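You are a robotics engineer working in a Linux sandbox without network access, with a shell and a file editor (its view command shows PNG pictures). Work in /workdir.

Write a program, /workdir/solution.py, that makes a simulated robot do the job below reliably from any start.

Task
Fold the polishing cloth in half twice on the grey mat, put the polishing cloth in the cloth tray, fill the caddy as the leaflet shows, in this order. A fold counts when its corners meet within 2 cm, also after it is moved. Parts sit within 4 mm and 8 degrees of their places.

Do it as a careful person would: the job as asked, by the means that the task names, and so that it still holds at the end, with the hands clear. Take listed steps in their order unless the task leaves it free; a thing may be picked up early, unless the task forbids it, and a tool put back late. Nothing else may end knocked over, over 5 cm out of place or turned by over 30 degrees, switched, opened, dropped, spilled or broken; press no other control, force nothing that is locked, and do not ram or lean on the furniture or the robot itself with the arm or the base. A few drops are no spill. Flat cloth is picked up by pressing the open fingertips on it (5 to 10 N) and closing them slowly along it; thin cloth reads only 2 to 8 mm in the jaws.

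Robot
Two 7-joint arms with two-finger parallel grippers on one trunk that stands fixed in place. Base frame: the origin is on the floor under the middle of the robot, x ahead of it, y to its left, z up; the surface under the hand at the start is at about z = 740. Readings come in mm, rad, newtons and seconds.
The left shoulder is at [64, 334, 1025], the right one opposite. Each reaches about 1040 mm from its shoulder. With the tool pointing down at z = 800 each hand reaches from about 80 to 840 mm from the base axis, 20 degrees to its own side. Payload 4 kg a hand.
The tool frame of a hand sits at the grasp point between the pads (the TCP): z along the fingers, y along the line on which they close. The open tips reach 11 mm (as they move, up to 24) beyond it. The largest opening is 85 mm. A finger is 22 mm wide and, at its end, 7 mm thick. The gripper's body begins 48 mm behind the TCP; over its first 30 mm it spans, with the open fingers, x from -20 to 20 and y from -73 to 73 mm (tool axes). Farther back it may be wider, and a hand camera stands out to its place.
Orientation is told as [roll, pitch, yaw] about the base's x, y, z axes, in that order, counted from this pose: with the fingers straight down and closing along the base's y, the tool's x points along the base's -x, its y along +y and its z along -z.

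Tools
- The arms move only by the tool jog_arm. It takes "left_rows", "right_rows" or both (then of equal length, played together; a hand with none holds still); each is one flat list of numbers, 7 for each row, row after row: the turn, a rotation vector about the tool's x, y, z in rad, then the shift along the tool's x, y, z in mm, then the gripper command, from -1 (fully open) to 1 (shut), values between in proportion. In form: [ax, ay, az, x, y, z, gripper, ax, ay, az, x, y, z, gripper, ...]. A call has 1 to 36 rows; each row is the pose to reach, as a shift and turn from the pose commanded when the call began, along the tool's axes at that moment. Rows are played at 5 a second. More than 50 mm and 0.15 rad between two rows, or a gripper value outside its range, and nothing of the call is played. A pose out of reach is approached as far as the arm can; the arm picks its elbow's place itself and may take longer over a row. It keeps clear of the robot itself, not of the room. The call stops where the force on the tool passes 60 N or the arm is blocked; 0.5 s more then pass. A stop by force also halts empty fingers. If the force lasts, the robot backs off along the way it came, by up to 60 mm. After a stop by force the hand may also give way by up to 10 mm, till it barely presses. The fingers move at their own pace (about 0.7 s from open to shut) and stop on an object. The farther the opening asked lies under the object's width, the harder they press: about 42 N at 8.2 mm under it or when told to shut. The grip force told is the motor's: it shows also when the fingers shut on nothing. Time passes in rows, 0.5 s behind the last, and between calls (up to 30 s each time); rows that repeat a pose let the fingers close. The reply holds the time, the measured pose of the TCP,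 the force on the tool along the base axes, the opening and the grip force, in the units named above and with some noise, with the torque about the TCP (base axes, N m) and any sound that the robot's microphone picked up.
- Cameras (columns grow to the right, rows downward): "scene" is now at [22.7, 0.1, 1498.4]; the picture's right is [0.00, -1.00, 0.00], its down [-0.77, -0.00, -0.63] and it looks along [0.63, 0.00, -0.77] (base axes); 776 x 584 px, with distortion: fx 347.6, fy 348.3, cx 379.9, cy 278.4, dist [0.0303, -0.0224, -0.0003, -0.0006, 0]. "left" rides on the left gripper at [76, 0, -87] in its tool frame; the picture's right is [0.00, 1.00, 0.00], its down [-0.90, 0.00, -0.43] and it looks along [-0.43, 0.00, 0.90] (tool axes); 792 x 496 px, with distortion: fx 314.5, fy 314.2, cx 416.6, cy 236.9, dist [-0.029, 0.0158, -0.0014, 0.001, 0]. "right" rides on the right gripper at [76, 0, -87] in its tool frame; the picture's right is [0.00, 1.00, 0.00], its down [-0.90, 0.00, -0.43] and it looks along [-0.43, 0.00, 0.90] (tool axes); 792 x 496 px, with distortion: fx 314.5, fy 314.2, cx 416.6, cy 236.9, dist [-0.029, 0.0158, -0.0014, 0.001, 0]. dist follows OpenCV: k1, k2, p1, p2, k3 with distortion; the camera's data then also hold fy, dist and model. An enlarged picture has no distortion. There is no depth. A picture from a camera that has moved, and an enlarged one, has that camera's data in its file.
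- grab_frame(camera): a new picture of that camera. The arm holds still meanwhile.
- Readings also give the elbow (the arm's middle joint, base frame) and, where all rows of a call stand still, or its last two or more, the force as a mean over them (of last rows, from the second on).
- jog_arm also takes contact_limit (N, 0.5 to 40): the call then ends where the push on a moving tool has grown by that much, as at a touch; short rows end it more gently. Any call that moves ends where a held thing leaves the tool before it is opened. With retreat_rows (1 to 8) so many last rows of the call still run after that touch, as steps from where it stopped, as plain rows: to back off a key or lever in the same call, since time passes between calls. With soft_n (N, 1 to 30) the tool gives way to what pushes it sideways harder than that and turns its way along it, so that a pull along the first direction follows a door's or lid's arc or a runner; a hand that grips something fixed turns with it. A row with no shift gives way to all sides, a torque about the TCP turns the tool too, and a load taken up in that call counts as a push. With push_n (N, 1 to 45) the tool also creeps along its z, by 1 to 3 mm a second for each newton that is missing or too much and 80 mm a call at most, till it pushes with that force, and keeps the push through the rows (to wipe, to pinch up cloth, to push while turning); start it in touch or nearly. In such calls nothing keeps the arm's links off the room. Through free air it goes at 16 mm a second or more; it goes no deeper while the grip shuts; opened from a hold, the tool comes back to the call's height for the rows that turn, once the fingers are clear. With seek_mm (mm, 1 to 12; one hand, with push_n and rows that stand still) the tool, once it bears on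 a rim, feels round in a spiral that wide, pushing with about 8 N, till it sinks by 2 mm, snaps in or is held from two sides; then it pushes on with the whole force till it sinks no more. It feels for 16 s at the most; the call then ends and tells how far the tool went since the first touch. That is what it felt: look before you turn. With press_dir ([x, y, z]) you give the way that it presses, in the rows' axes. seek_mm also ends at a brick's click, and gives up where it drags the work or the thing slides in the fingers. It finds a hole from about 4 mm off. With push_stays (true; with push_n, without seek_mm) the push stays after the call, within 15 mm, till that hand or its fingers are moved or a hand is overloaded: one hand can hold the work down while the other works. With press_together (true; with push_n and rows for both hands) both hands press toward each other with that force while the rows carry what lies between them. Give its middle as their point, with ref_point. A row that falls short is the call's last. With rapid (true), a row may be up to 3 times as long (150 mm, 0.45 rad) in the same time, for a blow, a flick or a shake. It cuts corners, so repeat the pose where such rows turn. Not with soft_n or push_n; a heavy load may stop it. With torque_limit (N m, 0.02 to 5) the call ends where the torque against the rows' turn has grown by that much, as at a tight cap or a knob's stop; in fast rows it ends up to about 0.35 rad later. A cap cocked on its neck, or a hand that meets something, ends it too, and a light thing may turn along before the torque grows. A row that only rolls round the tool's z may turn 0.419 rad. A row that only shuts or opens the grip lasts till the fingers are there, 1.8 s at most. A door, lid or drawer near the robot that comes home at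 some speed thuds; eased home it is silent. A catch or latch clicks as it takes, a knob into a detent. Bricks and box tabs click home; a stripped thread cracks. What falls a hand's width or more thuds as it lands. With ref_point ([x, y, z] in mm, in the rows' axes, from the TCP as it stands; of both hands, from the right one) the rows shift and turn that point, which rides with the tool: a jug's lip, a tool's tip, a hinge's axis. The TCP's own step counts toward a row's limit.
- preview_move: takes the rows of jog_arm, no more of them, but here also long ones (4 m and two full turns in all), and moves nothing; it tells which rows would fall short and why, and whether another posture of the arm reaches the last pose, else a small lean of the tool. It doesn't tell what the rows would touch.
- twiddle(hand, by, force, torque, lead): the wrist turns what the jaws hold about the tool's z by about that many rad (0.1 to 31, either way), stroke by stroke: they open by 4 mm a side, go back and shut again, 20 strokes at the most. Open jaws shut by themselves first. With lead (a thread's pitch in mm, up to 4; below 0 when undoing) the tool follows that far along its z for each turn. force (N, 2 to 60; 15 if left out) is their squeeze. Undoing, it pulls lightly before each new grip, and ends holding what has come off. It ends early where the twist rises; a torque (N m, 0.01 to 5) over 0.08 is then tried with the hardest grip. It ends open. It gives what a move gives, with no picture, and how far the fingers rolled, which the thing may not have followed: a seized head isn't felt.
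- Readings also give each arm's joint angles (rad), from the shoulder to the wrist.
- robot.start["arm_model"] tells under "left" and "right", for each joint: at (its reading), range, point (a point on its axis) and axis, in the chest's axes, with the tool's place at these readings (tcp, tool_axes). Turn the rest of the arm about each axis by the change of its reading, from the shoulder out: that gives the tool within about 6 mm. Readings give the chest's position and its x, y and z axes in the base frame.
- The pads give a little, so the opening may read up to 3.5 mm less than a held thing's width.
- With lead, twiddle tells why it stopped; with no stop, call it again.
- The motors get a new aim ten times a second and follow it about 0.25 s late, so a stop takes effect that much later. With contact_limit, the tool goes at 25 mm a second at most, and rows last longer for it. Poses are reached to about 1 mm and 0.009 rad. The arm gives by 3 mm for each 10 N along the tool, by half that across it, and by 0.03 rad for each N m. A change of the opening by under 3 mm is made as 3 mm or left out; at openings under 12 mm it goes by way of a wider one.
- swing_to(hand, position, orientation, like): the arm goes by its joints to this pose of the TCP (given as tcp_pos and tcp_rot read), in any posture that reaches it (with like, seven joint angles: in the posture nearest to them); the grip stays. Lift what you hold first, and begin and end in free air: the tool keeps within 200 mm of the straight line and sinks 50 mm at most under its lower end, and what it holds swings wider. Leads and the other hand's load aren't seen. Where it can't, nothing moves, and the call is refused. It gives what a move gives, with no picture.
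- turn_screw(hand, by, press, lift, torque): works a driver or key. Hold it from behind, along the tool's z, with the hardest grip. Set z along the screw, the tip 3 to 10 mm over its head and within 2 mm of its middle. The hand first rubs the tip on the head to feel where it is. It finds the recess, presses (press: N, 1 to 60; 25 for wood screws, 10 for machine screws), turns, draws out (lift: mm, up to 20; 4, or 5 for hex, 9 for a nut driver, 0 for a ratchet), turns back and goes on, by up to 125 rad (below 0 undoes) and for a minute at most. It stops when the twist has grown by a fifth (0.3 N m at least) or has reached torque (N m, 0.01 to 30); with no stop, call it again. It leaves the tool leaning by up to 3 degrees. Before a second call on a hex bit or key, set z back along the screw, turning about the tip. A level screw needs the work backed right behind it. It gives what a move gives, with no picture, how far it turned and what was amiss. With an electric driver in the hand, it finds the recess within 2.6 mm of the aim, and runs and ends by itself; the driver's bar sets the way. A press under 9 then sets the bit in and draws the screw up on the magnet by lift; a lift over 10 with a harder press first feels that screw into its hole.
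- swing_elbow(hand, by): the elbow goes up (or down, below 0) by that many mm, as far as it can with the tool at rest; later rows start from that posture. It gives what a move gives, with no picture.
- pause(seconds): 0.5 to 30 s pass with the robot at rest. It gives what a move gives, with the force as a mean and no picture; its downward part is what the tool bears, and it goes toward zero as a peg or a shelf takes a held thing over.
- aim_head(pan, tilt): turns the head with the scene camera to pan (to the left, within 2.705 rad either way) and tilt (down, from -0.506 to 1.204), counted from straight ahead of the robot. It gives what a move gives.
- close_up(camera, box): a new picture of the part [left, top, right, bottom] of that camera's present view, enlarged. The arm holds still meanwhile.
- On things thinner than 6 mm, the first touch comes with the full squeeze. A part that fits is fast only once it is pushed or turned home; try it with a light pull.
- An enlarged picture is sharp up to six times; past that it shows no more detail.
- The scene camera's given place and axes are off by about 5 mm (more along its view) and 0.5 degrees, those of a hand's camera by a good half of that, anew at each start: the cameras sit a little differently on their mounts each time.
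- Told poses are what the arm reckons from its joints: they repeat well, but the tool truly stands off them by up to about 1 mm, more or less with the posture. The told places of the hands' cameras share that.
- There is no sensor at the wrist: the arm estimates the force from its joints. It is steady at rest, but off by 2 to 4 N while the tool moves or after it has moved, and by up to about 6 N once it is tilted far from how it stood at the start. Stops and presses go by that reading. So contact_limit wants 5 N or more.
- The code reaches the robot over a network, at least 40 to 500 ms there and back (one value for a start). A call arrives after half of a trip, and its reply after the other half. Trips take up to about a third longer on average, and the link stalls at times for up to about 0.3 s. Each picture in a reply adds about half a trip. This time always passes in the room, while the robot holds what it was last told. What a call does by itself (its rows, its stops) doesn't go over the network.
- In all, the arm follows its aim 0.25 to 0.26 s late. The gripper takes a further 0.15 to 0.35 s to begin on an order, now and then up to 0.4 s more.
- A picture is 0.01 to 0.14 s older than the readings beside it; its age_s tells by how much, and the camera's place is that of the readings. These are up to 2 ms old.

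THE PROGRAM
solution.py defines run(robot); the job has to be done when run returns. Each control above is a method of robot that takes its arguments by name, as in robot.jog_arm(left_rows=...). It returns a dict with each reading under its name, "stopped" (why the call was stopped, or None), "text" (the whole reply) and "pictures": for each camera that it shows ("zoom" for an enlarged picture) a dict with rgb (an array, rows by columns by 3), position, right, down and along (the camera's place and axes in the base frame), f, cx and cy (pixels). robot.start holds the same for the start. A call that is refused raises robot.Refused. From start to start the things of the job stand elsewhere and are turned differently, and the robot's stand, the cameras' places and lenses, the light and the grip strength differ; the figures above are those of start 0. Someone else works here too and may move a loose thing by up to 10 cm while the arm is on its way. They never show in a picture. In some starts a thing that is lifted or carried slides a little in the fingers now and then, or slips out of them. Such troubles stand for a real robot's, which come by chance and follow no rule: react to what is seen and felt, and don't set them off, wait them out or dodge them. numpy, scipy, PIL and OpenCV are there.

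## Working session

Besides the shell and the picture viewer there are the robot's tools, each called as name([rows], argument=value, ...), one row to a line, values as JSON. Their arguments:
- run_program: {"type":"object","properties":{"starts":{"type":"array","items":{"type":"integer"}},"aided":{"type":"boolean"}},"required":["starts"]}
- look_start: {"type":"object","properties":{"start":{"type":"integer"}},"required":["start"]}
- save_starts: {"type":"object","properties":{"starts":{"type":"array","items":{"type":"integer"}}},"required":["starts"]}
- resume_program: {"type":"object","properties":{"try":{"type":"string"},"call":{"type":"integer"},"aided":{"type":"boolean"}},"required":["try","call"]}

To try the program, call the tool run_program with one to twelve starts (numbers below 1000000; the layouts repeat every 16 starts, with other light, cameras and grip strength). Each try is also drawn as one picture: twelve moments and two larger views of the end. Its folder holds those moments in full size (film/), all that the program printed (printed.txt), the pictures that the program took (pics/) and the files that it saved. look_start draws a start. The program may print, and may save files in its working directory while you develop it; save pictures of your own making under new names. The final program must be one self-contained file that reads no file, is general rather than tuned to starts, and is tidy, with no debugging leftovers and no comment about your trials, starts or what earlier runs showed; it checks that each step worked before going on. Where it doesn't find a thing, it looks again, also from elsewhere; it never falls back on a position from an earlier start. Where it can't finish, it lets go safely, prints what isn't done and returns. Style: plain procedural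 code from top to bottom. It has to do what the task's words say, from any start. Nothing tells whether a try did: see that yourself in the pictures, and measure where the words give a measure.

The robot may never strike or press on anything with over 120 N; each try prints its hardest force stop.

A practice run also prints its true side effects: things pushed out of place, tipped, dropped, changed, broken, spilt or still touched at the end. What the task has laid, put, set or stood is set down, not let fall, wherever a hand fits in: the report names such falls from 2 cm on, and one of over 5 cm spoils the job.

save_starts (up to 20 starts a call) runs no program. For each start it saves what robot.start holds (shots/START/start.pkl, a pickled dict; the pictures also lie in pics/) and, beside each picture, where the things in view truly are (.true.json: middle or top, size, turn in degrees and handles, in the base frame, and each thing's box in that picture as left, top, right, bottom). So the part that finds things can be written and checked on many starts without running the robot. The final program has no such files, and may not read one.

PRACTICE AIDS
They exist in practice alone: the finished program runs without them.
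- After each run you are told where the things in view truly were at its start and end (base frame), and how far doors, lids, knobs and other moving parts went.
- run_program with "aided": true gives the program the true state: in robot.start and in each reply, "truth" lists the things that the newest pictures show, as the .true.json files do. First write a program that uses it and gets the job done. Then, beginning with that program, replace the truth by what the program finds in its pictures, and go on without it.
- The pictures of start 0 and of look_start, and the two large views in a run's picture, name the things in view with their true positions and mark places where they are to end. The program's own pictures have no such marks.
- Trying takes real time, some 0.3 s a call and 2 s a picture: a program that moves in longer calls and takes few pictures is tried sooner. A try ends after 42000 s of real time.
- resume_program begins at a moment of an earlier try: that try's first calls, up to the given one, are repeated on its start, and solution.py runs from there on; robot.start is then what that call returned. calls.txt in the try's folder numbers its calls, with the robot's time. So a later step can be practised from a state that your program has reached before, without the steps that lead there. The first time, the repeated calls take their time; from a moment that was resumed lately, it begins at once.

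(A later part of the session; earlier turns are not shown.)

```bash
cd /workdir; cat src/g_cloth.py; cat src/x_run.py
```

```text
# ---------------------------------------------------------------- room for the cloth

def spot(ahead, left, up=0.0):
    """A place counted from where the middle of the cloth's near edge is to lie."""
    return state["origin"] + vec(ahead, left, up)


def intrusion(spheres, depth, half_width):
    """How far these balls reach into a patch of the folding area."""
    ahead, left, _ = (spheres[:, :3] - state["origin"]).T
    return np.max(np.minimum(depth - ahead, left + half_width) + spheres[:, 3])


def in_the_way(name, foot, axis):
    return intrusion(part_spheres(name, foot, axis), 370, 255 if axis[2] > 0.9 else 180) > 0


def find_tray_again():
    tray = find_tray(look("scene", state["tray"], 330))
    need(tray is not None, "the tray is not to be seen")
    state["tray"], state["tray turn"] = tray


def make_room():
    """Choose the folding area, to the right of the tray, and move out of it whatever is in the way."""
    for _ in range(7):
        survey()
        find_tray_again()
        edge = state["tray"][1] - TRAY[0] / 2 * (1 + abs(np.sin(state["tray turn"])))
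        state["origin"] = vec(max(state["front"] + 45, 360), min(edge - 190, state["wall"] + 530), TABLE)
        name = next((name for name, place in state["parts"].items() if in_the_way(name, *place)), None)
        middle, angle = state["caddy"]
        if name:
            standing = state["parts"][name][1][2] > 0.9 or name != "lens brush"
            goals = [place for p in free_spots(name, lambda p: p[1] < spot(0, -200)[1])
                     for place in ([(p, Z)] if standing else [lying(name, *p[:2], turn) for turn in (np.pi, -np.pi / 2)])]
            others = obstacles(name)
            shift_part(name, [goal for goal in goals if not in_the_way(name, *goal) and distance(part_spheres(name, *goal), others) > 15
                              and on_mat(goal[0], 15) and on_mat(goal[0] + 125 * goal[1], 15)][:12])
        elif intrusion(caddy_spheres(middle, angle), 150, 160) > 0:
            shifts = sorted((vec(x, -y, 0) for x in range(0, 160, 10) for y in range(0, 160, 10)), key=norm)
            if not shift_caddy([shift for shift in shifts if intrusion(caddy_spheres(middle + shift, angle), 162, 172) < 0]):
                return
        else:
            return


def return_caddy():
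    """Carry the caddy back if it had to make way for the cloth."""
    for _ in range(3):
        if norm(state["caddy shift"]) > 20:
            survey()
            shift_caddy([-share * state["caddy shift"] for share in (1, 0.8, 0.6)])


# ---------------------------------------------------------------- seeing the cloth

def cloth_outline(centre, radius):
    """The outline of the cloth as the head sees it against the mat, with a point for each mm or so."""
    view = look("scene", centre, radius)
    cells = grid(state["front"] + np.arange(-2, 520), state["wall"] + np.arange(40, MAT[1] + 40), TABLE + 2)
    yellow = np.pad(evidence(view, "yellow")[1:-1, 1:-1], 1, constant_values=-1)
    if "lens brush" in state["parts"]:
        foot, axis = state["parts"]["lens brush"]
        handle = project(view, foot + rings([(-4, 12), (90, 12)]) @ axes_along(axis).T)
        cv2.fillConvexPoly(yellow, cv2.convexHull(handle.astype(np.int32)), -1)
    mask = cv2.morphologyEx((sample(view, yellow, cells) > 0).astype(np.uint8), cv2.MORPH_CLOSE, np.ones((3, 3)))
    contours = [c for c in cv2.findContours(mask, cv2.RETR_EXTERNAL, cv2.CHAIN_APPROX_NONE)[0] if cv2.contourArea(c) > 3000]
    need(contours, "the cloth is not to be seen")
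    columns, rows = max(contours, key=cv2.contourArea)[:, 0].T
    note('truth', true_corners() - state['origin'] if TRUTH else 0) #dbg
    return level(cells[0, 0], TABLE) + np.column_stack([rows, columns, 0 * rows])


def tip_toward(outline, way):
    """The cloth's farthest point that way, and the way into the cloth from there."""
    points = np.roll(outline, -np.argmax(outline @ way), axis=0)
    inward = unit(unit(points[35:70].mean(axis=0) - points[0]) + unit(points[-70:-35].mean(axis=0) - points[0]) - 0.3 * unit(way))
    return points[0], inward


def corner_toward(outline, way):
    """Where the two edges at the farthest point that way would meet, and how much is missing of a square corner there."""
    points = np.roll(outline, -np.argmax(outline @ way), axis=0)[:, :2].astype(np.float32)
    lines = [cv2.fitLine(side, cv2.DIST_HUBER, 0, 0.01, 0.01)[:, 0] for side in (points[18:85], points[-85:-18])]
    normals = np.array([(line[1], -line[0]) for line in lines])
    corner = np.linalg.lstsq(normals, [normal @ line[2:] for normal, line in zip(normals, lines)], rcond=None)[0]
    return level(corner, TABLE), np.min(np.linalg.norm(points - corner, axis=1)) + 25 * abs(normals[0] @ normals[1])


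def near_edge(outline):
    """The cloth's near corners by hand, the ways along that edge (leftward) and off it, and the worst flaw in mm."""
    found = {hand: corner_toward(outline, SIDE[hand] * Y - X) for hand in HANDS}
    corners = {hand: found[hand][0] for hand in HANDS}
    along = unit(corners["left"] - corners["right"])
    flaws = [flaw for _, flaw in found.values()] + [abs(norm(corners["left"] - corners["right"]) - CLOTH) / 2]
    note('edge', *[c - state['origin'] for c in corners.values()], np.array(flaws)) #dbg
    return corners, along, np.cross(along, Z), max(flaws)


# ---------------------------------------------------------------- handling the cloth

def slant(hand, inward, forward=0.0):
    """The tool closing along x, with its camera outward and its fingers pointing inward and forward."""
    return pointed(pointed(upright(SIDE[hand] * Y), -SIDE[hand] * Y, inward), X, forward)


def closing_along(hand, way):
    side = np.cross(Z, way)
    return upright(side * np.sign(side @ (X + 0.3 * SIDE[hand] * Y)))


def step_aside(*hands):
    need(move({hand: [(level(state["aim"][hand][0], max(state["aim"][hand][0][2], 830)),), (spot(20, SIDE[hand] * 300, 190), upright(X), 30)]
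               for hand in hands}, step=48), "a hand was stopped on its way")


def pinch(grips, layers=1, ridge=False):
    """Pin the cloth with one finger and sweep its edge against that finger with the other.

    A grip is a point of the edge, the way into the cloth and how far in to pin it. Returns whether all hold.
    """
    tilt, press = 0.02 * (layers > 1) * layers, 2 + 0.4 * (layers > 1)
    above, down, shut = {}, {}, {}
    for hand, (edge, inward, bite) in grips.items():
        R, gap = pointed(closing_along(hand, inward), inward, tilt), 46 if ridge else bite + 10 + 2 * layers

        def at(opening, height=0):
            reach = bite - (gap if ridge else opening) / 2
            return tips_at(level(edge + reach * inward, TABLE + height - press + (opening / 2 + 7) * tilt), R, opening)
        above[hand], down[hand] = [at(gap, 100), at(gap, 26)], at(gap)
        shut[hand] = [at(opening) for opening in np.linspace(gap, 0, 7)[1:]]
    need(move(above, step=48), "a hand was stopped on its way to the cloth")
    move(down, step=6, hold=1, contact_limit=22)
    need(all(tips(hand)[2] < TABLE + 12 for hand in grips), "a finger met something on its way to the cloth")
    note('F', *[state['now'][hand + '_wrist_force'][2] for hand in grips]) #dbg
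    move(shut, hold=2)
    note('W', layers, *[width(hand) for hand in grips]) #dbg
    state["pinching"] |= set(grips)
    return all(width(hand) > 0.9 * layers for hand in grips)


def release(*hands):
    """Open the fingers a little and draw them up without dragging the cloth."""
    move({hand: (state["aim"][hand][0] + 3 * Z, None, 24) for hand in hands}, hold=1)
    ways = {}
    for hand in hands:
        p, R = state["aim"][hand]
        ways[hand] = [(p + 25 * Z - 8 * level(R[:, 2]), None, 36), (p + 70 * Z - 20 * level(R[:, 2]),)]
    state["pinching"] -= set(hands)
    move(ways, step=20)


def carry(ways, **options):
    """Move the fingertips that pinch the cloth through these places and rotations."""
    arrived = move({hand: [tips_at(p, R) for p, R in way] for hand, way in ways.items()}, **options)
    need(all(width(hand) > 0.7 for hand in ways), "the cloth slipped")
    need(arrived or "contact_limit" in options, "a hand was stopped as it carried the cloth")


def carry_abreast(span, way, **options):
    """Carry the cloth with the hands side by side; the way is a list of (ahead, up, slant)."""
    carry({hand: [(spot(ahead, SIDE[hand] * span / 2, up), slant(hand, inward, inward / 5)) for ahead, up, inward in way]
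           for hand in HANDS}, **options)


def lay_out():
    """Lay the hanging cloth down away from the robot, so that its lowest part is nearest, and look at it."""
    span = norm(tips("left") - tips("right"))
    carry_abreast(span, [(-20, 298, 0.6), (85, 205, 0.6), (225, 80, 0.3), (262, 52, 0.3)], step=30)
    return cloth_outline(spot(110, 0), 230)


def take_tip(hand, way, outline, doubled=False):
    """Pinch the cloth's farthest point that way, a little deeper after each miss."""
    for bite in (38, 48, 58, 68):
        tip, inward = tip_toward(outline, way)
        note('tip', hand, tip - state['origin'], inward, bite, doubled) #dbg
        if pinch({hand: (tip, inward, bite + 16 * doubled)}, ridge=doubled):
            return
        release(hand)
        step_aside(hand)
        outline = cloth_outline(spot(110, 40), 330)
    raise Failed("the fingers can't get hold of the cloth")


def hang_taut():
    """Lift the cloth by both grips and draw them apart till it is taut. Returns their distance."""
    span = min(norm(tips("left") - tips("right")), 380)
    carry_abreast(span, [(110, 150, 0.3), (90, 340, 0.6), (-20, 365, 0.6)], hold=1)
    carry_abreast(min(span + 120, 410), [(-20, 365, 0.6)], step=2.2, contact_limit=5)
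    note('taut', span, norm(tips("left") - tips("right")), state['now']['left_wrist_force'], state['now']['right_wrist_force']) #dbg
    span = norm(tips("left") - tips("right")) - 5
    carry_abreast(span, [(-20, 365, 0.6)], hold=2)
    return span


def spread():
    """Lay the cloth out flat, whatever state it is in.

    Whichever way a cloth hangs, its lowest point is a corner. So each hand in turn takes the lowest point,
    till they hold the two ends of an edge.
    """
    step_aside(*HANDS)
    take_tip("left", Y - X, cloth_outline(spot(150, 40), 400))
    carry({"left": [(tips("left") + vec(-30, 0, 120), pointed(upright(X), -Y, 0.35)), (spot(50, -140, 440), pointed(upright(X), -Y, 0.9))]}, hold=3)
    carry({"left": [(spot(80, 225, 110), pointed(upright(X), -Y, 0.45))]}, step=35)
    take_tip("right", -Y, cloth_outline(spot(80, 0), 230))
    hand = "left"
    for _ in range(6):
        span = hang_taut()
        outline = lay_out()
        corners, along, _, flaw = near_edge(outline)
        spread_out = span < 310 and along[1] > 0.9 and flaw < 30 and norm(corners["left"] - corners["right"]) > 265
        carry_abreast(span, [(235, 36, 0.3)])
        if spread_out:
            release(*HANDS)
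            return
        release(hand)
        take_tip(hand, -X, outline, doubled=span > 335)
        hand = OTHER[hand]
    raise Failed("the cloth won't lie flat")


def fold_once(overshoot=12, wider=4, tilt=0.5):
    """Take the near corners, lay the cloth out again from them and bring them back onto the other two."""
    bite = 32
    inset = bite / np.sqrt(2)
    for _ in range(4):
        step_aside(*HANDS)
        outline = cloth_outline(spot(110, 0), 230)
        corners, along, back, flaw = near_edge(outline)
        need(flaw < 40, "the cloth doesn't lie flat")
        grips = {hand: (outline[np.argmin(np.linalg.norm(outline - corners[hand], axis=1))], unit(back - SIDE[hand] * along), bite)
                 for hand in HANDS}
        if not pinch(grips):
            release(*HANDS)
            continue
        span = min(norm(tips("left") - tips("right")), CLOTH - 2 * inset) + 6
        carry_abreast(span - 10, [(85, 90, 0.3), (105, 260, 0.6), (55, 335, 0.6)])
        carry_abreast(span, [(-20, 335, 0.6)], hold=5)
        corners, along, back, new_flaw = near_edge(lay_out())
        if max(flaw, new_flaw) < 12:
            break
        carry_abreast(span, [(235, 36, 0.3)])
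        release(*HANDS)
    else:
        raise Failed("the cloth's corners won't lie flat")
    middle, ways = (corners["left"] + corners["right"]) / 2, {}
    for hand in HANDS:
        inward = unit(back - SIDE[hand] * along)
        R0 = state["aim"][hand][1]
        turn = turn_between(R0, pointed(closing_along(hand, inward), 0.1 * back - SIDE[hand] * along, tilt))
        ways[hand] = [(middle + ahead * back + SIDE[hand] * (span / 2 + share * wider) * along + up * Z, Rotation.from_rotvec(turn * share).as_matrix() @ R0)
                      for ahead, up, share in ((240, 78, 0), (190, 105, 0.1), (140, 110, 0.3), (75, 80, 0.6), (inset + 10 - overshoot, 35, 0.9), (inset - 4 - overshoot, 10, 1))]
    carry(ways, step=30, hold=1)
    release(*HANDS)
    step_aside(*HANDS)
    return corners


def stroke(strokes, layers):
    """Press the shut fingertips on the top layer and slide it; a stroke is a place and a shift."""
    def way(hand, *stops):
        place, shift = strokes[hand]
        return [tips_at(level(place + share * shift, TABLE + up), closing_along(hand, shift)) for share, up in stops]

    low = layers - 1.2
    need(move({hand: way(hand, (0, 80), (0, 22), (0, low)) for hand in strokes}, step=48, hold=1), "a hand was stopped on its way to the cloth")
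    note('F', *[state['now'][hand + '_wrist_force'][2] for hand in strokes]) #dbg
    move({hand: way(hand, (1, low)) for hand in strokes}, step=5, hold=1)
    move({hand: way(hand, (1, 20), (1, 70)) for hand in strokes})


def fold_again(offset=14, drag=0):
    """Lift the strip at its middle, so that its halves hang side by side, and lay it down toward the tray."""
    outline = cloth_outline(spot(80, 0), 200)
    corners, along, back, _ = near_edge(outline)
    line = (corners["left"] + corners["right"]) / 2 - offset * along
    ahead = ((outline - line) @ back)[np.abs((outline - line) @ along) < 12]
    need(130 < np.ptp(ahead) < 185, "the first fold is not in half")
    need(pinch({"left": (line + ahead.min() * back, back, 28)}, layers=2), "the fingers missed a layer")
    carry({"left": [(tips("left") + 7 * Z, pointed(state["aim"]["left"][1], 0.2 * back - along, 0.55))]})
    need(pinch({"right": (line + ahead.max() * back, -back, 28)}, layers=2), "the fingers missed a layer")
    turn, span = spin(Z, -bearing(back)), (tips("right") - tips("left")) @ back
    rotations = {"left": turn @ state["aim"]["left"][1], "right": turn @ state["aim"]["right"][1]}
    start = (tips("left") - state["origin"])[1]

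    def way(*stops):
        return {hand: [(spot(28 + span * (hand == "right"), left, up), rotations[hand]) for left, up in stops] for hand in HANDS}

    carry(way((start, 60), (start - 20, 150), (-90 - drag, 190)), step=30, hold=4)
    snap('hang2', spot(80, -90, 100), 160) #dbg
    carry(way((-72 - drag, 152), (-46, 130), (105, 20), (120, 14)), step=25, hold=1)
    snap('laid2', spot(80, 40), 150) #dbg
    release(*HANDS)
    step_aside(*HANDS)


def put_in_tray(lift=70):
    """Take the folded cloth by its last crease and draw it into the tray."""
    find_tray_again()
    outline = cloth_outline(spot(80, 40), 150)
    far, near = (corner_toward(outline, Y + side * X)[0] for side in (1, -1))
    inward = np.cross(unit(far - near), Z)
    crease = (far + near) / 2
    crease = outline[np.argmin(np.linalg.norm(outline - crease, axis=1))]
    need(pinch({"left": (crease, inward, 30)}, layers=3), "the fingers missed the folded cloth")
    ahead, left = heading(state["tray turn"]), heading(state["tray turn"] + np.pi / 2)
    R, end = pointed(closing_along("left", left), -left, 0.5), state["tray"] + 62 * left
    start = tips("left")
    if lift < 100:
        way = [(start + vec(20, 10, 40), R), (level(end - 170 * left, TABLE + lift), R), (level(end - 50 * left, TABLE + lift), R)]
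    else:
        way = [(start + vec(0, -40, 120), R), (start + vec(0, -60, lift), R), (end - 140 * left + lift * Z, R), (end - 125 * left + 140 * Z, R)]
    carry({"left": way + [(end + 16 * Z, R)]}, step=25, hold=1)
    release("left")
    move({"left": (spot(-20, 480, 200), upright(X))})
    cloth_outline(state["tray"], 150)


# ---------------------------------------------------------------- the job

def get_ready(robot):
    """Bring the arms into a known posture, find the things and tune the cameras to the arms."""
    start = robot.start
    state.update(robot=robot, now=start, gap=dict.fromkeys(HANDS, OPEN), held=None, parts={}, seated=set(), tried=[], pinching=set(), cameras={},
                 arms=start["arm_model"], fix=dict.fromkeys((*HANDS, "scene"), np.zeros(6)))
    state["aim"], state["caddy shift"] = {hand: pose(hand) for hand in HANDS}, np.zeros(3)
    for hand in HANDS:
        view, (p, R) = view_of(start["pictures"][hand]), pose(hand)
        state["cameras"][hand] = dict(view, place=R.T @ (view["place"] - p), axes=view["axes"] @ R)
    robot.aim_head(pan=0, tilt=0.9)
    state["cameras"]["scene"] = view_of(robot.grab_frame(camera="scene")["pictures"]["scene"])
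    move({"left": (vec(400, 300, 1020),), "right": (vec(430, -230, 1020),)})
    swing("left", vec(300, 420, 1000), upright(X))
    swing("right", vec(380, -260, 1000), upright(X))
    move({"right": (vec(215, -320, 1000),)}, hold=1)
    view = look("scene", vec(560, -60, TABLE), 480)
    tray = find_tray(view)
    need(tray is not None, "the tray is not to be seen")
    state["tray"] = tray[0]
    find_bounds(view, tray[0])
    note('bounds', state['front'], state['wall'], *state['leaflet']) #dbg
    survey()
    calibrate()


def calibrate():
    """Tune the hand cameras on the fingers, then the head's on where they see the tray and the caddy."""
    for _ in range(3):
        before = state["tray"], state["caddy"][0]
        R = pointed(upright(X), X, 0.5)
        travel("left", before[0] + vec(-105, 0, 220), R, OPEN)
        travel("right", vec(before[1][0] - 40, max(before[1][1], state["wall"] + 150), 950), R, OPEN)
        tuned = [calibrate_hand_camera(hand) for hand in HANDS]
        close = find_tray(look("left", before[0], 175)), find_caddy(look("right", before[1], 130))
        for hand in HANDS:
            park(hand)
        view = look("scene", (before[0] + before[1]) / 2, 380)
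        seen = find_tray(view), find_caddy(view)
        need(seen[0] and seen[1], "the tray or the caddy is not to be seen")
        state["tray"], state["caddy"] = seen[0][0], seen[1]
        if all(tuned) and all(close) and all(norm(a[0] - b) < 4 for a, b in zip(seen, before)):
            break
    else:
        raise Failed("the cameras can't be tuned")
    true, pixels = np.array([place for place, _ in close]), project(view, np.array([place for place, _ in seen]))
    doubt = vec(3, 3, 6, 0.005, 0.005, 0.005)
    state["fix"]["scene"] = doubt * least_squares(
        lambda q: np.append((project(corrected(view, q * doubt), true) - pixels) * 2, q), np.zeros(6)).x
    state["tray"], state["caddy"] = true[0], close[1]
    find_bounds(corrected(view, state["fix"]["scene"]), true[0])
    note('calib', true, state['fix']['scene'][:3], state['fix']['scene'][3:] * 1000, state['front'], state['wall']) #dbg


def free_hands():
    """After a mishap: set down what is held, open the jaws and lift the hands."""
    for hand in HANDS:
        state["aim"][hand] = pose(hand)
    if state["held"] and holds(state["held"][0]):
        name, foot, axis = state["held"]
        p, R = pose("right")
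        move({"right": (p + 30 * Z,)}, step=15)
        set_down(name, free_spots(name, lambda place: True)[0] - R @ foot, R)
    state["held"] = None
    if state["pinching"]:
        places = {hand: tips(hand) - state["origin"] for hand in state["pinching"]}
        move({hand: tips_at(spot(max(ahead, min(up, 200)), left, min(up, 35)), state["aim"][hand][1])
              for hand, (ahead, left, up) in places.items()}, step=20, contact_limit=10)
        release(*places)
    for hand in HANDS:
        p, R = state["aim"][hand]
        if p[2] < 860:
            move({hand: [(p + 2 * Z, None, min(width(hand) + 15, OPEN)), (p + 2 * Z,), (p + 90 * Z,)]}, step=20)


def attempt(step, *arguments, tries=4):
    """Do a step, starting it afresh after a mishap."""
    for _ in range(tries):
        try:
            return step(*arguments)
        except (Failed, state["robot"].Refused) as trouble:
            note('FAILED', step.__name__, *arguments, trouble) #dbg
            last = str(trouble)
            free_hands()
    raise Failed(last)
```

```bash
cd /workdir; cat src/e_paths.py; cat src/f_parts.py
```

```text
# ---------------------------------------------------------------- keeping clear

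def hand_spheres(gap):
    """The hand and wrist as balls (x, y, z, radius) in the tool's frame; the fingertips come first."""
    reach, half = tip_length(gap), gap / 2
    pairs = [(5, half + 3.5, reach - 6, 6), (-5, half + 3.5, reach - 6, 6), (0, half + 5, reach - 22, 12),
             (0, half + 14, reach - 45, 16), (0, 31 + half / 2, -62, 21), (0, 14, -68, 20), (58, 28, -168, 30)]
    single = [(0, 0, -118, 40), (0, 0, -160, 46), (0, 0, -205, 46), (0, 0, -255, 48), (80, 0, -98, 30), (55, 0, -130, 26)]
    return np.array([(x, side * y, z, r) for x, y, z, r in pairs for side in (1, -1)] + single)


def part_spheres(name, foot, axis):
    heights, radii = np.array([ring for _, profile in PARTS[name]["shape"] for ring in profile]).T
    along = np.linspace(8, heights[-1] - 6, 9)
    return np.column_stack([foot + along[:, None] * axis, np.interp(along, heights, radii) + 1])


def caddy_spheres(middle, angle):
    points = np.array([(x, y, -14) for x in np.linspace(-88, 88, 11) for y in (-15, 0, 15)])
    return np.column_stack([middle + points @ spin(Z, angle).T, np.full(len(points), 16)])


def hole(name):
    """The middle of the floor of the part's hole."""
    middle, angle = state["caddy"]
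    return middle + PARTS[name]["hole"][0] * heading(angle) - HOLE_DEPTH * Z


def obstacles(*without):
    """The leaflet, the caddy and the parts as balls."""
    left, right = state["leaflet"]
    back = np.cross(unit(left - right), Z)
    spheres = [[(*(left + (right - left) * k + (17 + 0.5 * z) * back + z * Z), 18)
                for k in np.linspace(0.035, 0.965, 14) for z in range(15, 260, 30)]]
    if "caddy" not in without:
        spheres.append(caddy_spheres(*state["caddy"]))
    spheres += [part_spheres(name, *place) for name, place in state["parts"].items() if name not in without]
    spheres += [part_spheres(name, hole(name), Z) for name in state["seated"] if name not in without]
    return np.vstack(spheres)


def distance(spheres, others):
    return float(np.min(cdist(spheres[:, :3], others[:, :3]) - spheres[:, 3:] - others[:, 3]))


def clearance(hand, p, R, gap, others, load=None):
    """How far the arm and its load keep from the room; far below zero where it can't reach."""
    _, elbow, room = posture(hand, p, R)
    if room < 0.08:
        return -100 + 100 * room
    own = hand_spheres(gap) if load is None else np.vstack([hand_spheres(gap), load])
    own[:, :3] = p + own[:, :3] @ R.T
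    arm = np.column_stack([np.linspace(p - WRIST_TO_TCP * R[:, 2], elbow, 4), np.full(4, 58)])
    above = np.min(own[6:20, 2] - own[6:20, 3]) - TABLE
    own = np.vstack([own, arm])
    return min(distance(own, others), np.min(own[:, 1] - own[:, 3]) - state["wall"], above)


def open_air(hand, p, R, height):
    """A place for the hand, near p, that is high and well away from the wall and the leaflet."""
    wrist_side = max(WRIST_TO_TCP * R[1, 2] - 70, 0)
    spot = vec(min(p[0], state["front"] + 300), max(p[1], state["wall"] + 200 + wrist_side), height)
    shifts = sorted((vec(x, y, 0) for x in range(-400, 401, 25) for y in (0, 50, 100)), key=norm)
    return next((spot + shift for shift in shifts if posture(hand, spot + shift, R)[2] > 0.2), spot)


def go(hand, p, R, gap, others, load):
    """Go to a pose by the lowest way that is clear."""
    p0, R0 = state["aim"][hand]
    turn = turn_between(R0, R)

    def clear(way):
        poses = [(a + (b - a) * k, Rotation.from_rotvec(turn * (s + (t - s) * k)).as_matrix() @ R0)
                 for (a, s), (b, t) in zip([(p0, 0)] + way, way) for k in np.linspace(0, 1, 2 + int(norm(b - a) / 25))]
        return min(clearance(hand, *at, gap, others, load) for at in poses)

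    wanted = min(15, clearance(hand, p0, R0, gap, others, load), clearance(hand, p, R, gap, others, load)) - 2
    ways = [[(level(p0, max(p0[2], z)), 0), (level(p, max(p[2], z)), 1)] for z in (0, max(p0[2], p[2]), 900, 940, 980)]
    for z in (900, 990):
        first, last = open_air(hand, p0, R0, max(p0[2], z)), open_air(hand, p, R, max(p[2], z))
        ways += [[(last, 1)], [(first, 0), (last, 1)], [(level(p0, first[2]), 0), (first, 0), (last, 1), (level(p, last[2]), 1)]]
    best = (-np.inf, None)
    for way in ways:
        best = max(best, (clear(way + [(p, 1)]), way), key=lambda option: option[0])
        if best[0] > wanted:
            break
    note('go', p, best[0], wanted, [w[0] for w in best[1]]) #dbg
    need(best[0] > min(wanted, 0) - 5, f"there is no clear way for the {hand} hand")
    way = [(a, Rotation.from_rotvec(turn * s).as_matrix() @ R0, gap) for a, s in best[1] if min(norm(a - p0), norm(a - p)) > 1]
    need(move({hand: way + [(p, R, gap)]}, step=45 if load is None else 30, hold=1), f"the {hand} hand was stopped on its way")


def travel(hand, p, R, gap, carried=None):
    """Go to a pose round whatever is in the way; large turns are made high up, by the joints."""
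    others, load = obstacles(carried), state["load"] if carried else None
    p0, R0 = state["aim"][hand]
    angles, elbow, _ = posture(hand, p0, R0)
    strayed = norm(state["now"][hand + "_elbow"] - elbow) > 70
    wound = abs(posture(hand, p, R)[0][6] - joints(hand)[6]) > 2.2
    if strayed or wound or norm(turn_between(R0, R)) > 0.75:
        height = 1010 if carried else 970
        if p0[2] < height - 5 or p0[1] < state["wall"] + 160:
            go(hand, open_air(hand, p0, R0, height), R0, state["gap"][hand], others, load)
        try:
            swing(hand, open_air(hand, p, R, max(height, p[2])), R)
        except state["robot"].Refused:
            swing(hand, vec(430, SIDE[hand] * 250, 1030), upright(X))
            swing(hand, open_air(hand, p, R, max(height, p[2])), R)
    go(hand, p, R, gap, others, load)


def park(hand, carried=None):
    """Take the hand to where it hides nothing of the mat from the head."""
    p = vec(215, -320, 1000) if hand == "right" else vec(300, 420, 1000)
    if norm(state["aim"][hand][0] - p) > 10:
        travel(hand, p, upright(X), state["gap"][hand], carried)


# ---------------------------------------------------------------- the parts and the caddy

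def is_seated(view, name):
    """Whether the view shows the part upright in its hole."""
    shape = [(shade, [(max(h, HOLE_DEPTH), r) for h, r in profile]) for shade, profile in PARTS[name]["shape"]]
    foot = hole(name)
    pixels = project(view, part_spheres(name, foot, Z)[:, :3])
    if pixels.min() < 0 or np.any(pixels >= view["rgb"].shape[1::-1]):
        return False
    margin = 32 * view["f"] / norm(foot - view["place"])
    score = matcher(view, PARTS[name]["colour"], [(shade, rings(profile)) for shade, profile in shape], pixels, margin)
    shift, quality = best_fit(lambda q: score(foot + level(q), np.eye(3)), (0, 0), (2, 2))
    note('seated', name, shift, quality) #dbg
    return quality > 0.5 and norm(shift) < 7


def survey():
    """Find the caddy and the parts with the head, and from above where that fails."""
    for hand in HANDS:
        park(hand)
    missing = ["caddy", *PARTS]
    for spot in ("head", "caddy", (100, 200), (330, 200), (200, 480)):
        if spot == "head":
            view = look("scene", vec(state["front"] + 210, state["wall"] + 370, TABLE), 310)
        elif spot != "caddy" or "caddy" in state:
            p = state["caddy"][0] - 30 * X if spot == "caddy" else vec(state["front"], state["wall"]) + spot
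            p = vec(min(p[0], 640), max(p[1], state["wall"] + 150), 1020)
            travel("right", p, upright(X), state["gap"]["right"])
            view = look("right", level(p, TABLE), 300)
        if "caddy" in missing and (place := find_caddy(view)):
            state["caddy"] = place
            missing.remove("caddy")
        for name in [] if "caddy" in missing else list(missing):
            if is_seated(view, name):
                state["seated"].add(name)
                state["parts"].pop(name, None)
                missing.remove(name)
            elif (place := find_part(view, name)) and (name not in state["seated"] or norm(level(place[0] - hole(name))) > 15):
                state["seated"].discard(name)
                state["parts"][name] = place
                missing.remove(name)
        if not missing:
            break
    note('survey', missing, *state.get('caddy', ()), sorted(n[:3] for n in state['seated']), *[x for p in state['parts'].values() for x in p]) #dbg
    need("caddy" not in missing, "the caddy is not to be seen")
    for name in missing:
        state["parts"].pop(name, None)


def grip_poses(name, foot, axis, lean, flip, depth=0.0):
    """Poses that hold the part with the tool leaning off its axis; the jaws close level."""
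    if axis[2] > 0.9:
        sides = [heading(angle) for angle in np.arange(24) * np.pi / 12]
    else:
        sides = [unit(np.cross(axis, np.cross(axis, Z)))]
    point = foot + PARTS[name]["grip"] * axis
    for side in sides:
        z = np.sin(lean) * side - np.cos(lean) * axis
        x = flip * (np.cos(lean) * side + np.sin(lean) * axis)
        yield point - depth * z, np.column_stack([x, np.cross(z, x), z])


def best_pose(poses, gap, others, near, rise):
    """The pose with most room round it and above it, and its merit."""
    def merit(p, R):
        room = min(clearance("right", p, R, gap, others), 18)
        if room > -20:
            room = min(room, clearance("right", p + rise * Z, R, gap, others))
        return room + 10 * min(posture("right", p, R)[2], 0.45) - 1.5 * norm(turn_between(near, R))
    return max(((merit(p, R), p, R) for p, R in poses), key=lambda option: option[0])


def plan_grip(name, goal_axis, goal_foot):
    """The best way to take the part and bring it to its goal: merit, lean, flip, depth and the pose to take it."""
    part, (foot, axis) = PARTS[name], state["parts"][name]
    others, gap = obstacles(name), part["width"] + 20
    tall = part["shape"][-1][1][-1][0] - part["grip"] > 45
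    if axis[2] > 0.9:
        leans = (0.55, 0.75) if tall else (0, 0.3, 0.55, 0.75)
    else:
        leans = (0.8, 1.0, 1.2) if goal_axis[2] > 0.9 else (np.pi / 2, 1.25, 1.9)
    plans = []
    for lean, flip in [(lean, flip) for lean in leans for flip in ((1, -1) if lean else (1,))]:
        if axis[2] > 0.9:
            depths = (0, 12) if lean and foot[1] < state["wall"] + 40 else (0,)
        else:
            p, R = next(grip_poses(name, foot, axis, lean, flip))
            lowest = p[2] + tip_length(part["width"]) * R[2, 2] - 9 * abs(R[2, 0])
            depths = (max(TABLE + 2 - lowest, 0) / -R[2, 2],)
        for depth in depths:
            taking, p, R = best_pose(grip_poses(name, foot, axis, lean, flip, depth), gap, others, upright(X), 100)
            placing = best_pose(grip_poses(name, goal_foot, goal_axis, lean, flip, depth), gap - 6, others, R, 70)[0]
            merit = min(taking, placing) + 0.2 * max(taking, placing) - 5 * lean + flip - 6 * state["tried"].count((name, lean, flip))
            plans.append((merit, lean, flip, depth, p, R))
    return max(plans, key=lambda plan: plan[0])


def holds(name):
    return width("right") > PARTS[name]["squeeze"] + 2


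def take(name, goal_axis, goal_foot):
    """Pick a part up, after a close look at it. Returns the lean, flip and depth of the grip."""
    part = PARTS[name]
    gap = part["width"] + 20
    for _ in range(4):
        merit, lean, flip, depth, p, R = plan_grip(name, goal_axis, goal_foot)
        note('plan', name, merit, lean, flip, depth, p, R[:, 2], R[:, 0]) #dbg
        need(merit > -8, f"the {name} can't be reached")
        travel("right", p + 100 * Z, R, gap)
        old_foot, old_axis = state["parts"][name]
        old_point = old_foot + part["grip"] * old_axis
        places = (find_part(look(camera, old_foot + 55 * old_axis, 95), name) for camera in ("right", "scene"))
        place = next(filter(None, places), None)
        state["tried"] += [(name, lean, flip)] * (place is None)
        need(place is not None, f"the {name} is not where it was")
        foot, axis = state["parts"][name] = place
        point = foot + part["grip"] * axis
        if norm(point - old_point) < 14 and axis @ old_axis > 0.98:
            break
    else:
        raise Failed(f"the {name} won't stay put")
    R = spin(Z, 0 if axis[2] > 0.9 else bearing(axis) - bearing(old_axis)) @ R
    p = point - depth * R[:, 2]
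    state["tried"].append((name, lean, flip))
    need(move({"right": [(p + 95 * Z, R)]}, hold=1), "the hand was stopped")
    state["aim"]["right"] = pose("right")
    need(move({"right": (p,)}, hold=1, contact_limit=9), f"the hand met something on its way to the {name}")
    move({"right": (None, None, part["squeeze"])}, hold=5)
    note('took', name, foot, axis, width('right'), state['now']['right_finger_force']) #dbg
    need(holds(name), f"the jaws missed the {name}")
    state["tried"].pop()
    p, R = pose("right")
    state["held"] = name, R.T @ (foot - p) + Y * (R[:, 1] @ (p - point)), unit(R.T @ axis * vec(1, 0, 1))
    state["load"] = part_spheres(*state["held"])
    del state["parts"][name]
    need(move({"right": (p + 22 * Z,)}, step=15), f"the {name} slipped")
    return lean, flip, depth


def check_grip(views):
    """See whether the held part has slid in the jaws."""
    name, foot, axis = state["held"]
    p, R = pose("right")
    grip, across = PARTS[name]["grip"], np.cross(Y, axis)
    scores = []
    for view in views:
        pixels = project(view, part_spheres(name, p + R @ foot, R @ axis)[:, :3])
        pixels = np.clip(pixels, 0, np.array(view["rgb"].shape[1::-1]) - 1)
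        area = 0.4 * PARTS[name]["width"] * grip * (view["f"] / norm(p - view["place"])) ** 2
        scores.append(part_matcher(view, name, pixels, 0.9 * view["f"] / norm(p - view["place"]), floor=area))

    def shifted(q):
        turned = spin(Y, q[2]) @ axis
        return foot + grip * (axis - turned) + q[0] * across + q[1] * axis, turned

    def likely(q):
        new_foot, new_axis = shifted(q)
        return sum(score(p + R @ new_foot, R @ new_axis) for score in scores) - 0.02 * np.sum(np.log1p((q / vec(2, 4, 0.05)) ** 2))

    q, quality = max((best_fit(likely, np.zeros(3), size * vec(1, 1, 0.02)) for size in (4, -8)), key=lambda fit: fit[1])
    note('grip', name, q[:2], np.degrees(q[2]), quality, likely(np.zeros(3))) #dbg
    if quality > max(likely(np.zeros(3)) + 0.28, 0.5):
        state["held"] = name, *shifted(q)
        state["load"] = part_spheres(*state["held"])


def holding_pose(R, goal_foot):
    """The pose near R that has the held part upright with its foot at the goal."""
    _, foot, axis = state["held"]
    tipped = np.cross(R @ axis, Z)
    R = spin(tipped, np.arcsin(norm(tipped))) @ R
    return goal_foot - R @ foot, R


def let_go():
    """Open the jaws and draw the hand up."""
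    name, state["held"] = state["held"][0], None
    move({"right": (None, None, min(width("right") + 15, OPEN))}, hold=3)
    p, R = state["aim"]["right"]
    rise = next(z for z in (100, 85, 70, 55, 0) if z == 0 or posture("right", p + z * Z, R)[2] > 0.05)
    need(move({"right": (p + rise * Z,)}, step=20, hold=1), f"the hand was stopped as it left the {name}")


def bring_over_hole(name, grip):
    """Carry the held part over its hole, and make sure that the caddy is still there. Returns the tool's rotation."""
    def unmoved(place):
        return norm(place[0] - state["caddy"][0]) + 80 * abs(wrap(place[1] - state["caddy"][1])) < 4

    sure = False
    for _ in range(4):
        poses = grip_poses(name, hole(name), Z, *grip)
        R = best_pose(poses, PARTS[name]["width"] + 14, obstacles(), state["aim"]["right"][1], 70)[2]
        travel("right", *holding_pose(R, hole(name) + (HOLE_DEPTH + 20) * Z), state["gap"]["right"], name)
        views = [look(camera, hole(name) + 50 * Z, reach) for camera, reach in (("scene", 170), ("right", 110))]
        check_grip(views)
        fits = (fit_caddy(view, *state["caddy"]) for view in views)
        if sure or any(quality > 0.22 and unmoved(place) for place, quality in fits):
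            return R
        park("right", name)
        place = find_caddy(look("scene", state["caddy"][0], 260))
        need(place is not None, "the caddy is not to be seen")
        sure, state["caddy"] = unmoved(place), place
    raise Failed("the caddy won't stay put")


def insert(name, grip):
    """Feel for the hole with light touches, the likeliest places first, and push the held part home."""
    home, R = holding_pose(bring_over_hole(name, grip), hole(name))
    steps = np.arange(-8, 8.1, 0.2)
    spots = grid(steps, steps, 0).reshape(-1, 3)
    odds = (4 + np.sum(spots ** 2, axis=1) / 2.5 + (spots @ R[:, 1]) ** 2 / 2) ** -2.0
    rim = home[2] + HOLE_DEPTH
    hover = rim + 8
    for _ in range(45):
        spot = spots[odds.argmax()]
        need(move({"right": (level(home + spot, hover), R)}, step=6, hold=1) and holds(name), f"the {name} slipped")
        state["aim"]["right"] = pose("right")
        move({"right": [(level(home + spot, hover), R), (home + spot - 7 * Z,)]}, step=2, contact_limit=6)
        p = pose("right")[0]
        note('down', name, spot, p - home, width('right')) #dbg
        if home[2] + 3 < p[2] < rim - 5:
            move({"right": (None,)}, hold=5, push_n=14, press_dir=[float(v) for v in -R[2]])
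        if pose("right")[0][2] < rim - 14:
            let_go()
            state["seated"].add(name)
            return
        hover = max(p[2], rim - 2) + 4
        for tried, share in ((level(p - home), 0.9), (spot, 0.3)):
            odds *= 1 - share * np.exp(-(np.linalg.norm(spots - tried, axis=1) / 1.1) ** 4)
    raise Failed(f"the {name} won't go into its hole")


def free_spots(name, allowed):
    """Places on the mat where the part could be set down with room round it, the nearest first."""
    others = obstacles(name)
    here = state["parts"][name][0] if name in state["parts"] else pose("right")[0]
    spots = grid(state["front"] + np.arange(45, 460, 20), state["wall"] + np.arange(55, 640, 20), TABLE).reshape(-1, 3)
    spots = [p for p in spots if on_mat(p, 40) and allowed(p)]
    room = [distance(np.array([[*p + z * Z, PARTS[name]["width"] / 2] for z in (14, 60)]), others) for p in spots]
    costs = [norm(level(p - here)) + 6 * max(60 - r, 0) + max(norm(level(p - SHOULDER["right"])) - 620, 0) * 3
             + 3 * max(state["wall"] + 110 - p[1], 0) for p, r in zip(spots, room)]
    return [spots[k] for k in np.argsort(costs) if room[k] > 15]


def set_down(name, p, R):
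    """Lower the held thing onto the mat at this pose and leave it."""
    travel("right", p + 22 * Z, R, state["gap"]["right"], name)
    move({"right": (p - 12 * Z,)}, step=5, contact_limit=5)
    need(pose("right")[0][2] < p[2] + 17, f"the {name} met something as it was lowered")
    move({"right": (pose("right")[0],)})
    let_go()


def shift_part(name, goals):
    """Move a part to the first of these places (foot, axis) that the hand can manage."""
    foot, axis = next((goal for goal in goals if plan_grip(name, goal[1], goal[0])[0] > 5), (None, None))
    need(foot is not None, f"there is no place to put the {name}")
    lean, flip, depth = take(name, axis, foot)
    poses = grip_poses(name, foot, axis, lean, flip, depth)
    set_down(name, *best_pose(poses, PARTS[name]["width"] + 14, obstacles(), state["aim"]["right"][1], 70)[1:])
    state["parts"][name] = foot, axis


def fill_hole(name):
    """Put a part into its hole. One that lies badly for that is first turned in the open."""
    survey()
    if name in state["seated"]:
        return
    need(name in state["parts"], f"the {name} is not to be seen")
    if state["parts"][name][1][2] < 0.9 and plan_grip(name, Z, hole(name))[0] < 8:
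        others = obstacles(name)
        spots = free_spots(name, lambda p: p[1] > state["wall"] + 300 and p[0] > state["front"] + 110)
        goals = [lying(name, *p[:2], np.pi * 0.85) for p in spots]
        shift_part(name, [goal for goal in goals if distance(part_spheres(name, *goal), others) > 60][:4])
    insert(name, take(name, Z, hole(name)))


def shift_caddy(shifts):
    """Carry the empty caddy by the first of these shifts whose way is clear. Returns whether there was one."""
    (middle, angle), others = state["caddy"], obstacles("caddy")
    for shift in shifts:
        way = np.vstack([caddy_spheres(middle + k * shift, angle) for k in (0.5, 1)])
        if distance(way, others) > 4 and way[:, 1].min() > state["wall"] + 25:
            break
    else:
        return False
    poses = [tips_at(middle + along * heading(angle) - 20 * Z, pointed(upright(end * heading(angle)), heading(angle), lean), CADDY[1])[:2]
             for along in (-10, 15, -35) for end in (1, -1) for lean in (0, 0.3, -0.3)]
    p, R = max(poses, key=lambda at: sum(best_pose([(at[0] + way, at[1])], OPEN, others, upright(X), 100)[0] for way in (0, shift)))
    travel("right", p + 110 * Z, R, OPEN)
    place = find_caddy(look("right", middle, 130))
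    if place is None or norm(place[0] - middle) > 4:
        return True
    need(move({"right": (p,)}, hold=1, contact_limit=9), "the hand met something on its way to the caddy")
    move({"right": (None, None, CADDY[1] - 8)}, hold=5)
    need(width("right") > CADDY[1] - 5, "the jaws missed the caddy")
    carried = move({"right": [(p + 4 * Z,), (p + shift + 4 * Z,), (p + shift,)]}, step=8, hold=1, contact_limit=15)
    move({"right": (level(pose("right")[0], p[2]),)}, step=4)
    shift = level(pose("right")[0] - p)
    state["caddy"], state["caddy shift"] = (middle + shift, place[1]), state["caddy shift"] + shift
    move({"right": (None, None, OPEN)}, hold=3)
    need(move({"right": (pose("right")[0] + 90 * Z,)}, step=20) and carried, "the caddy met something on its way")
    return True
```

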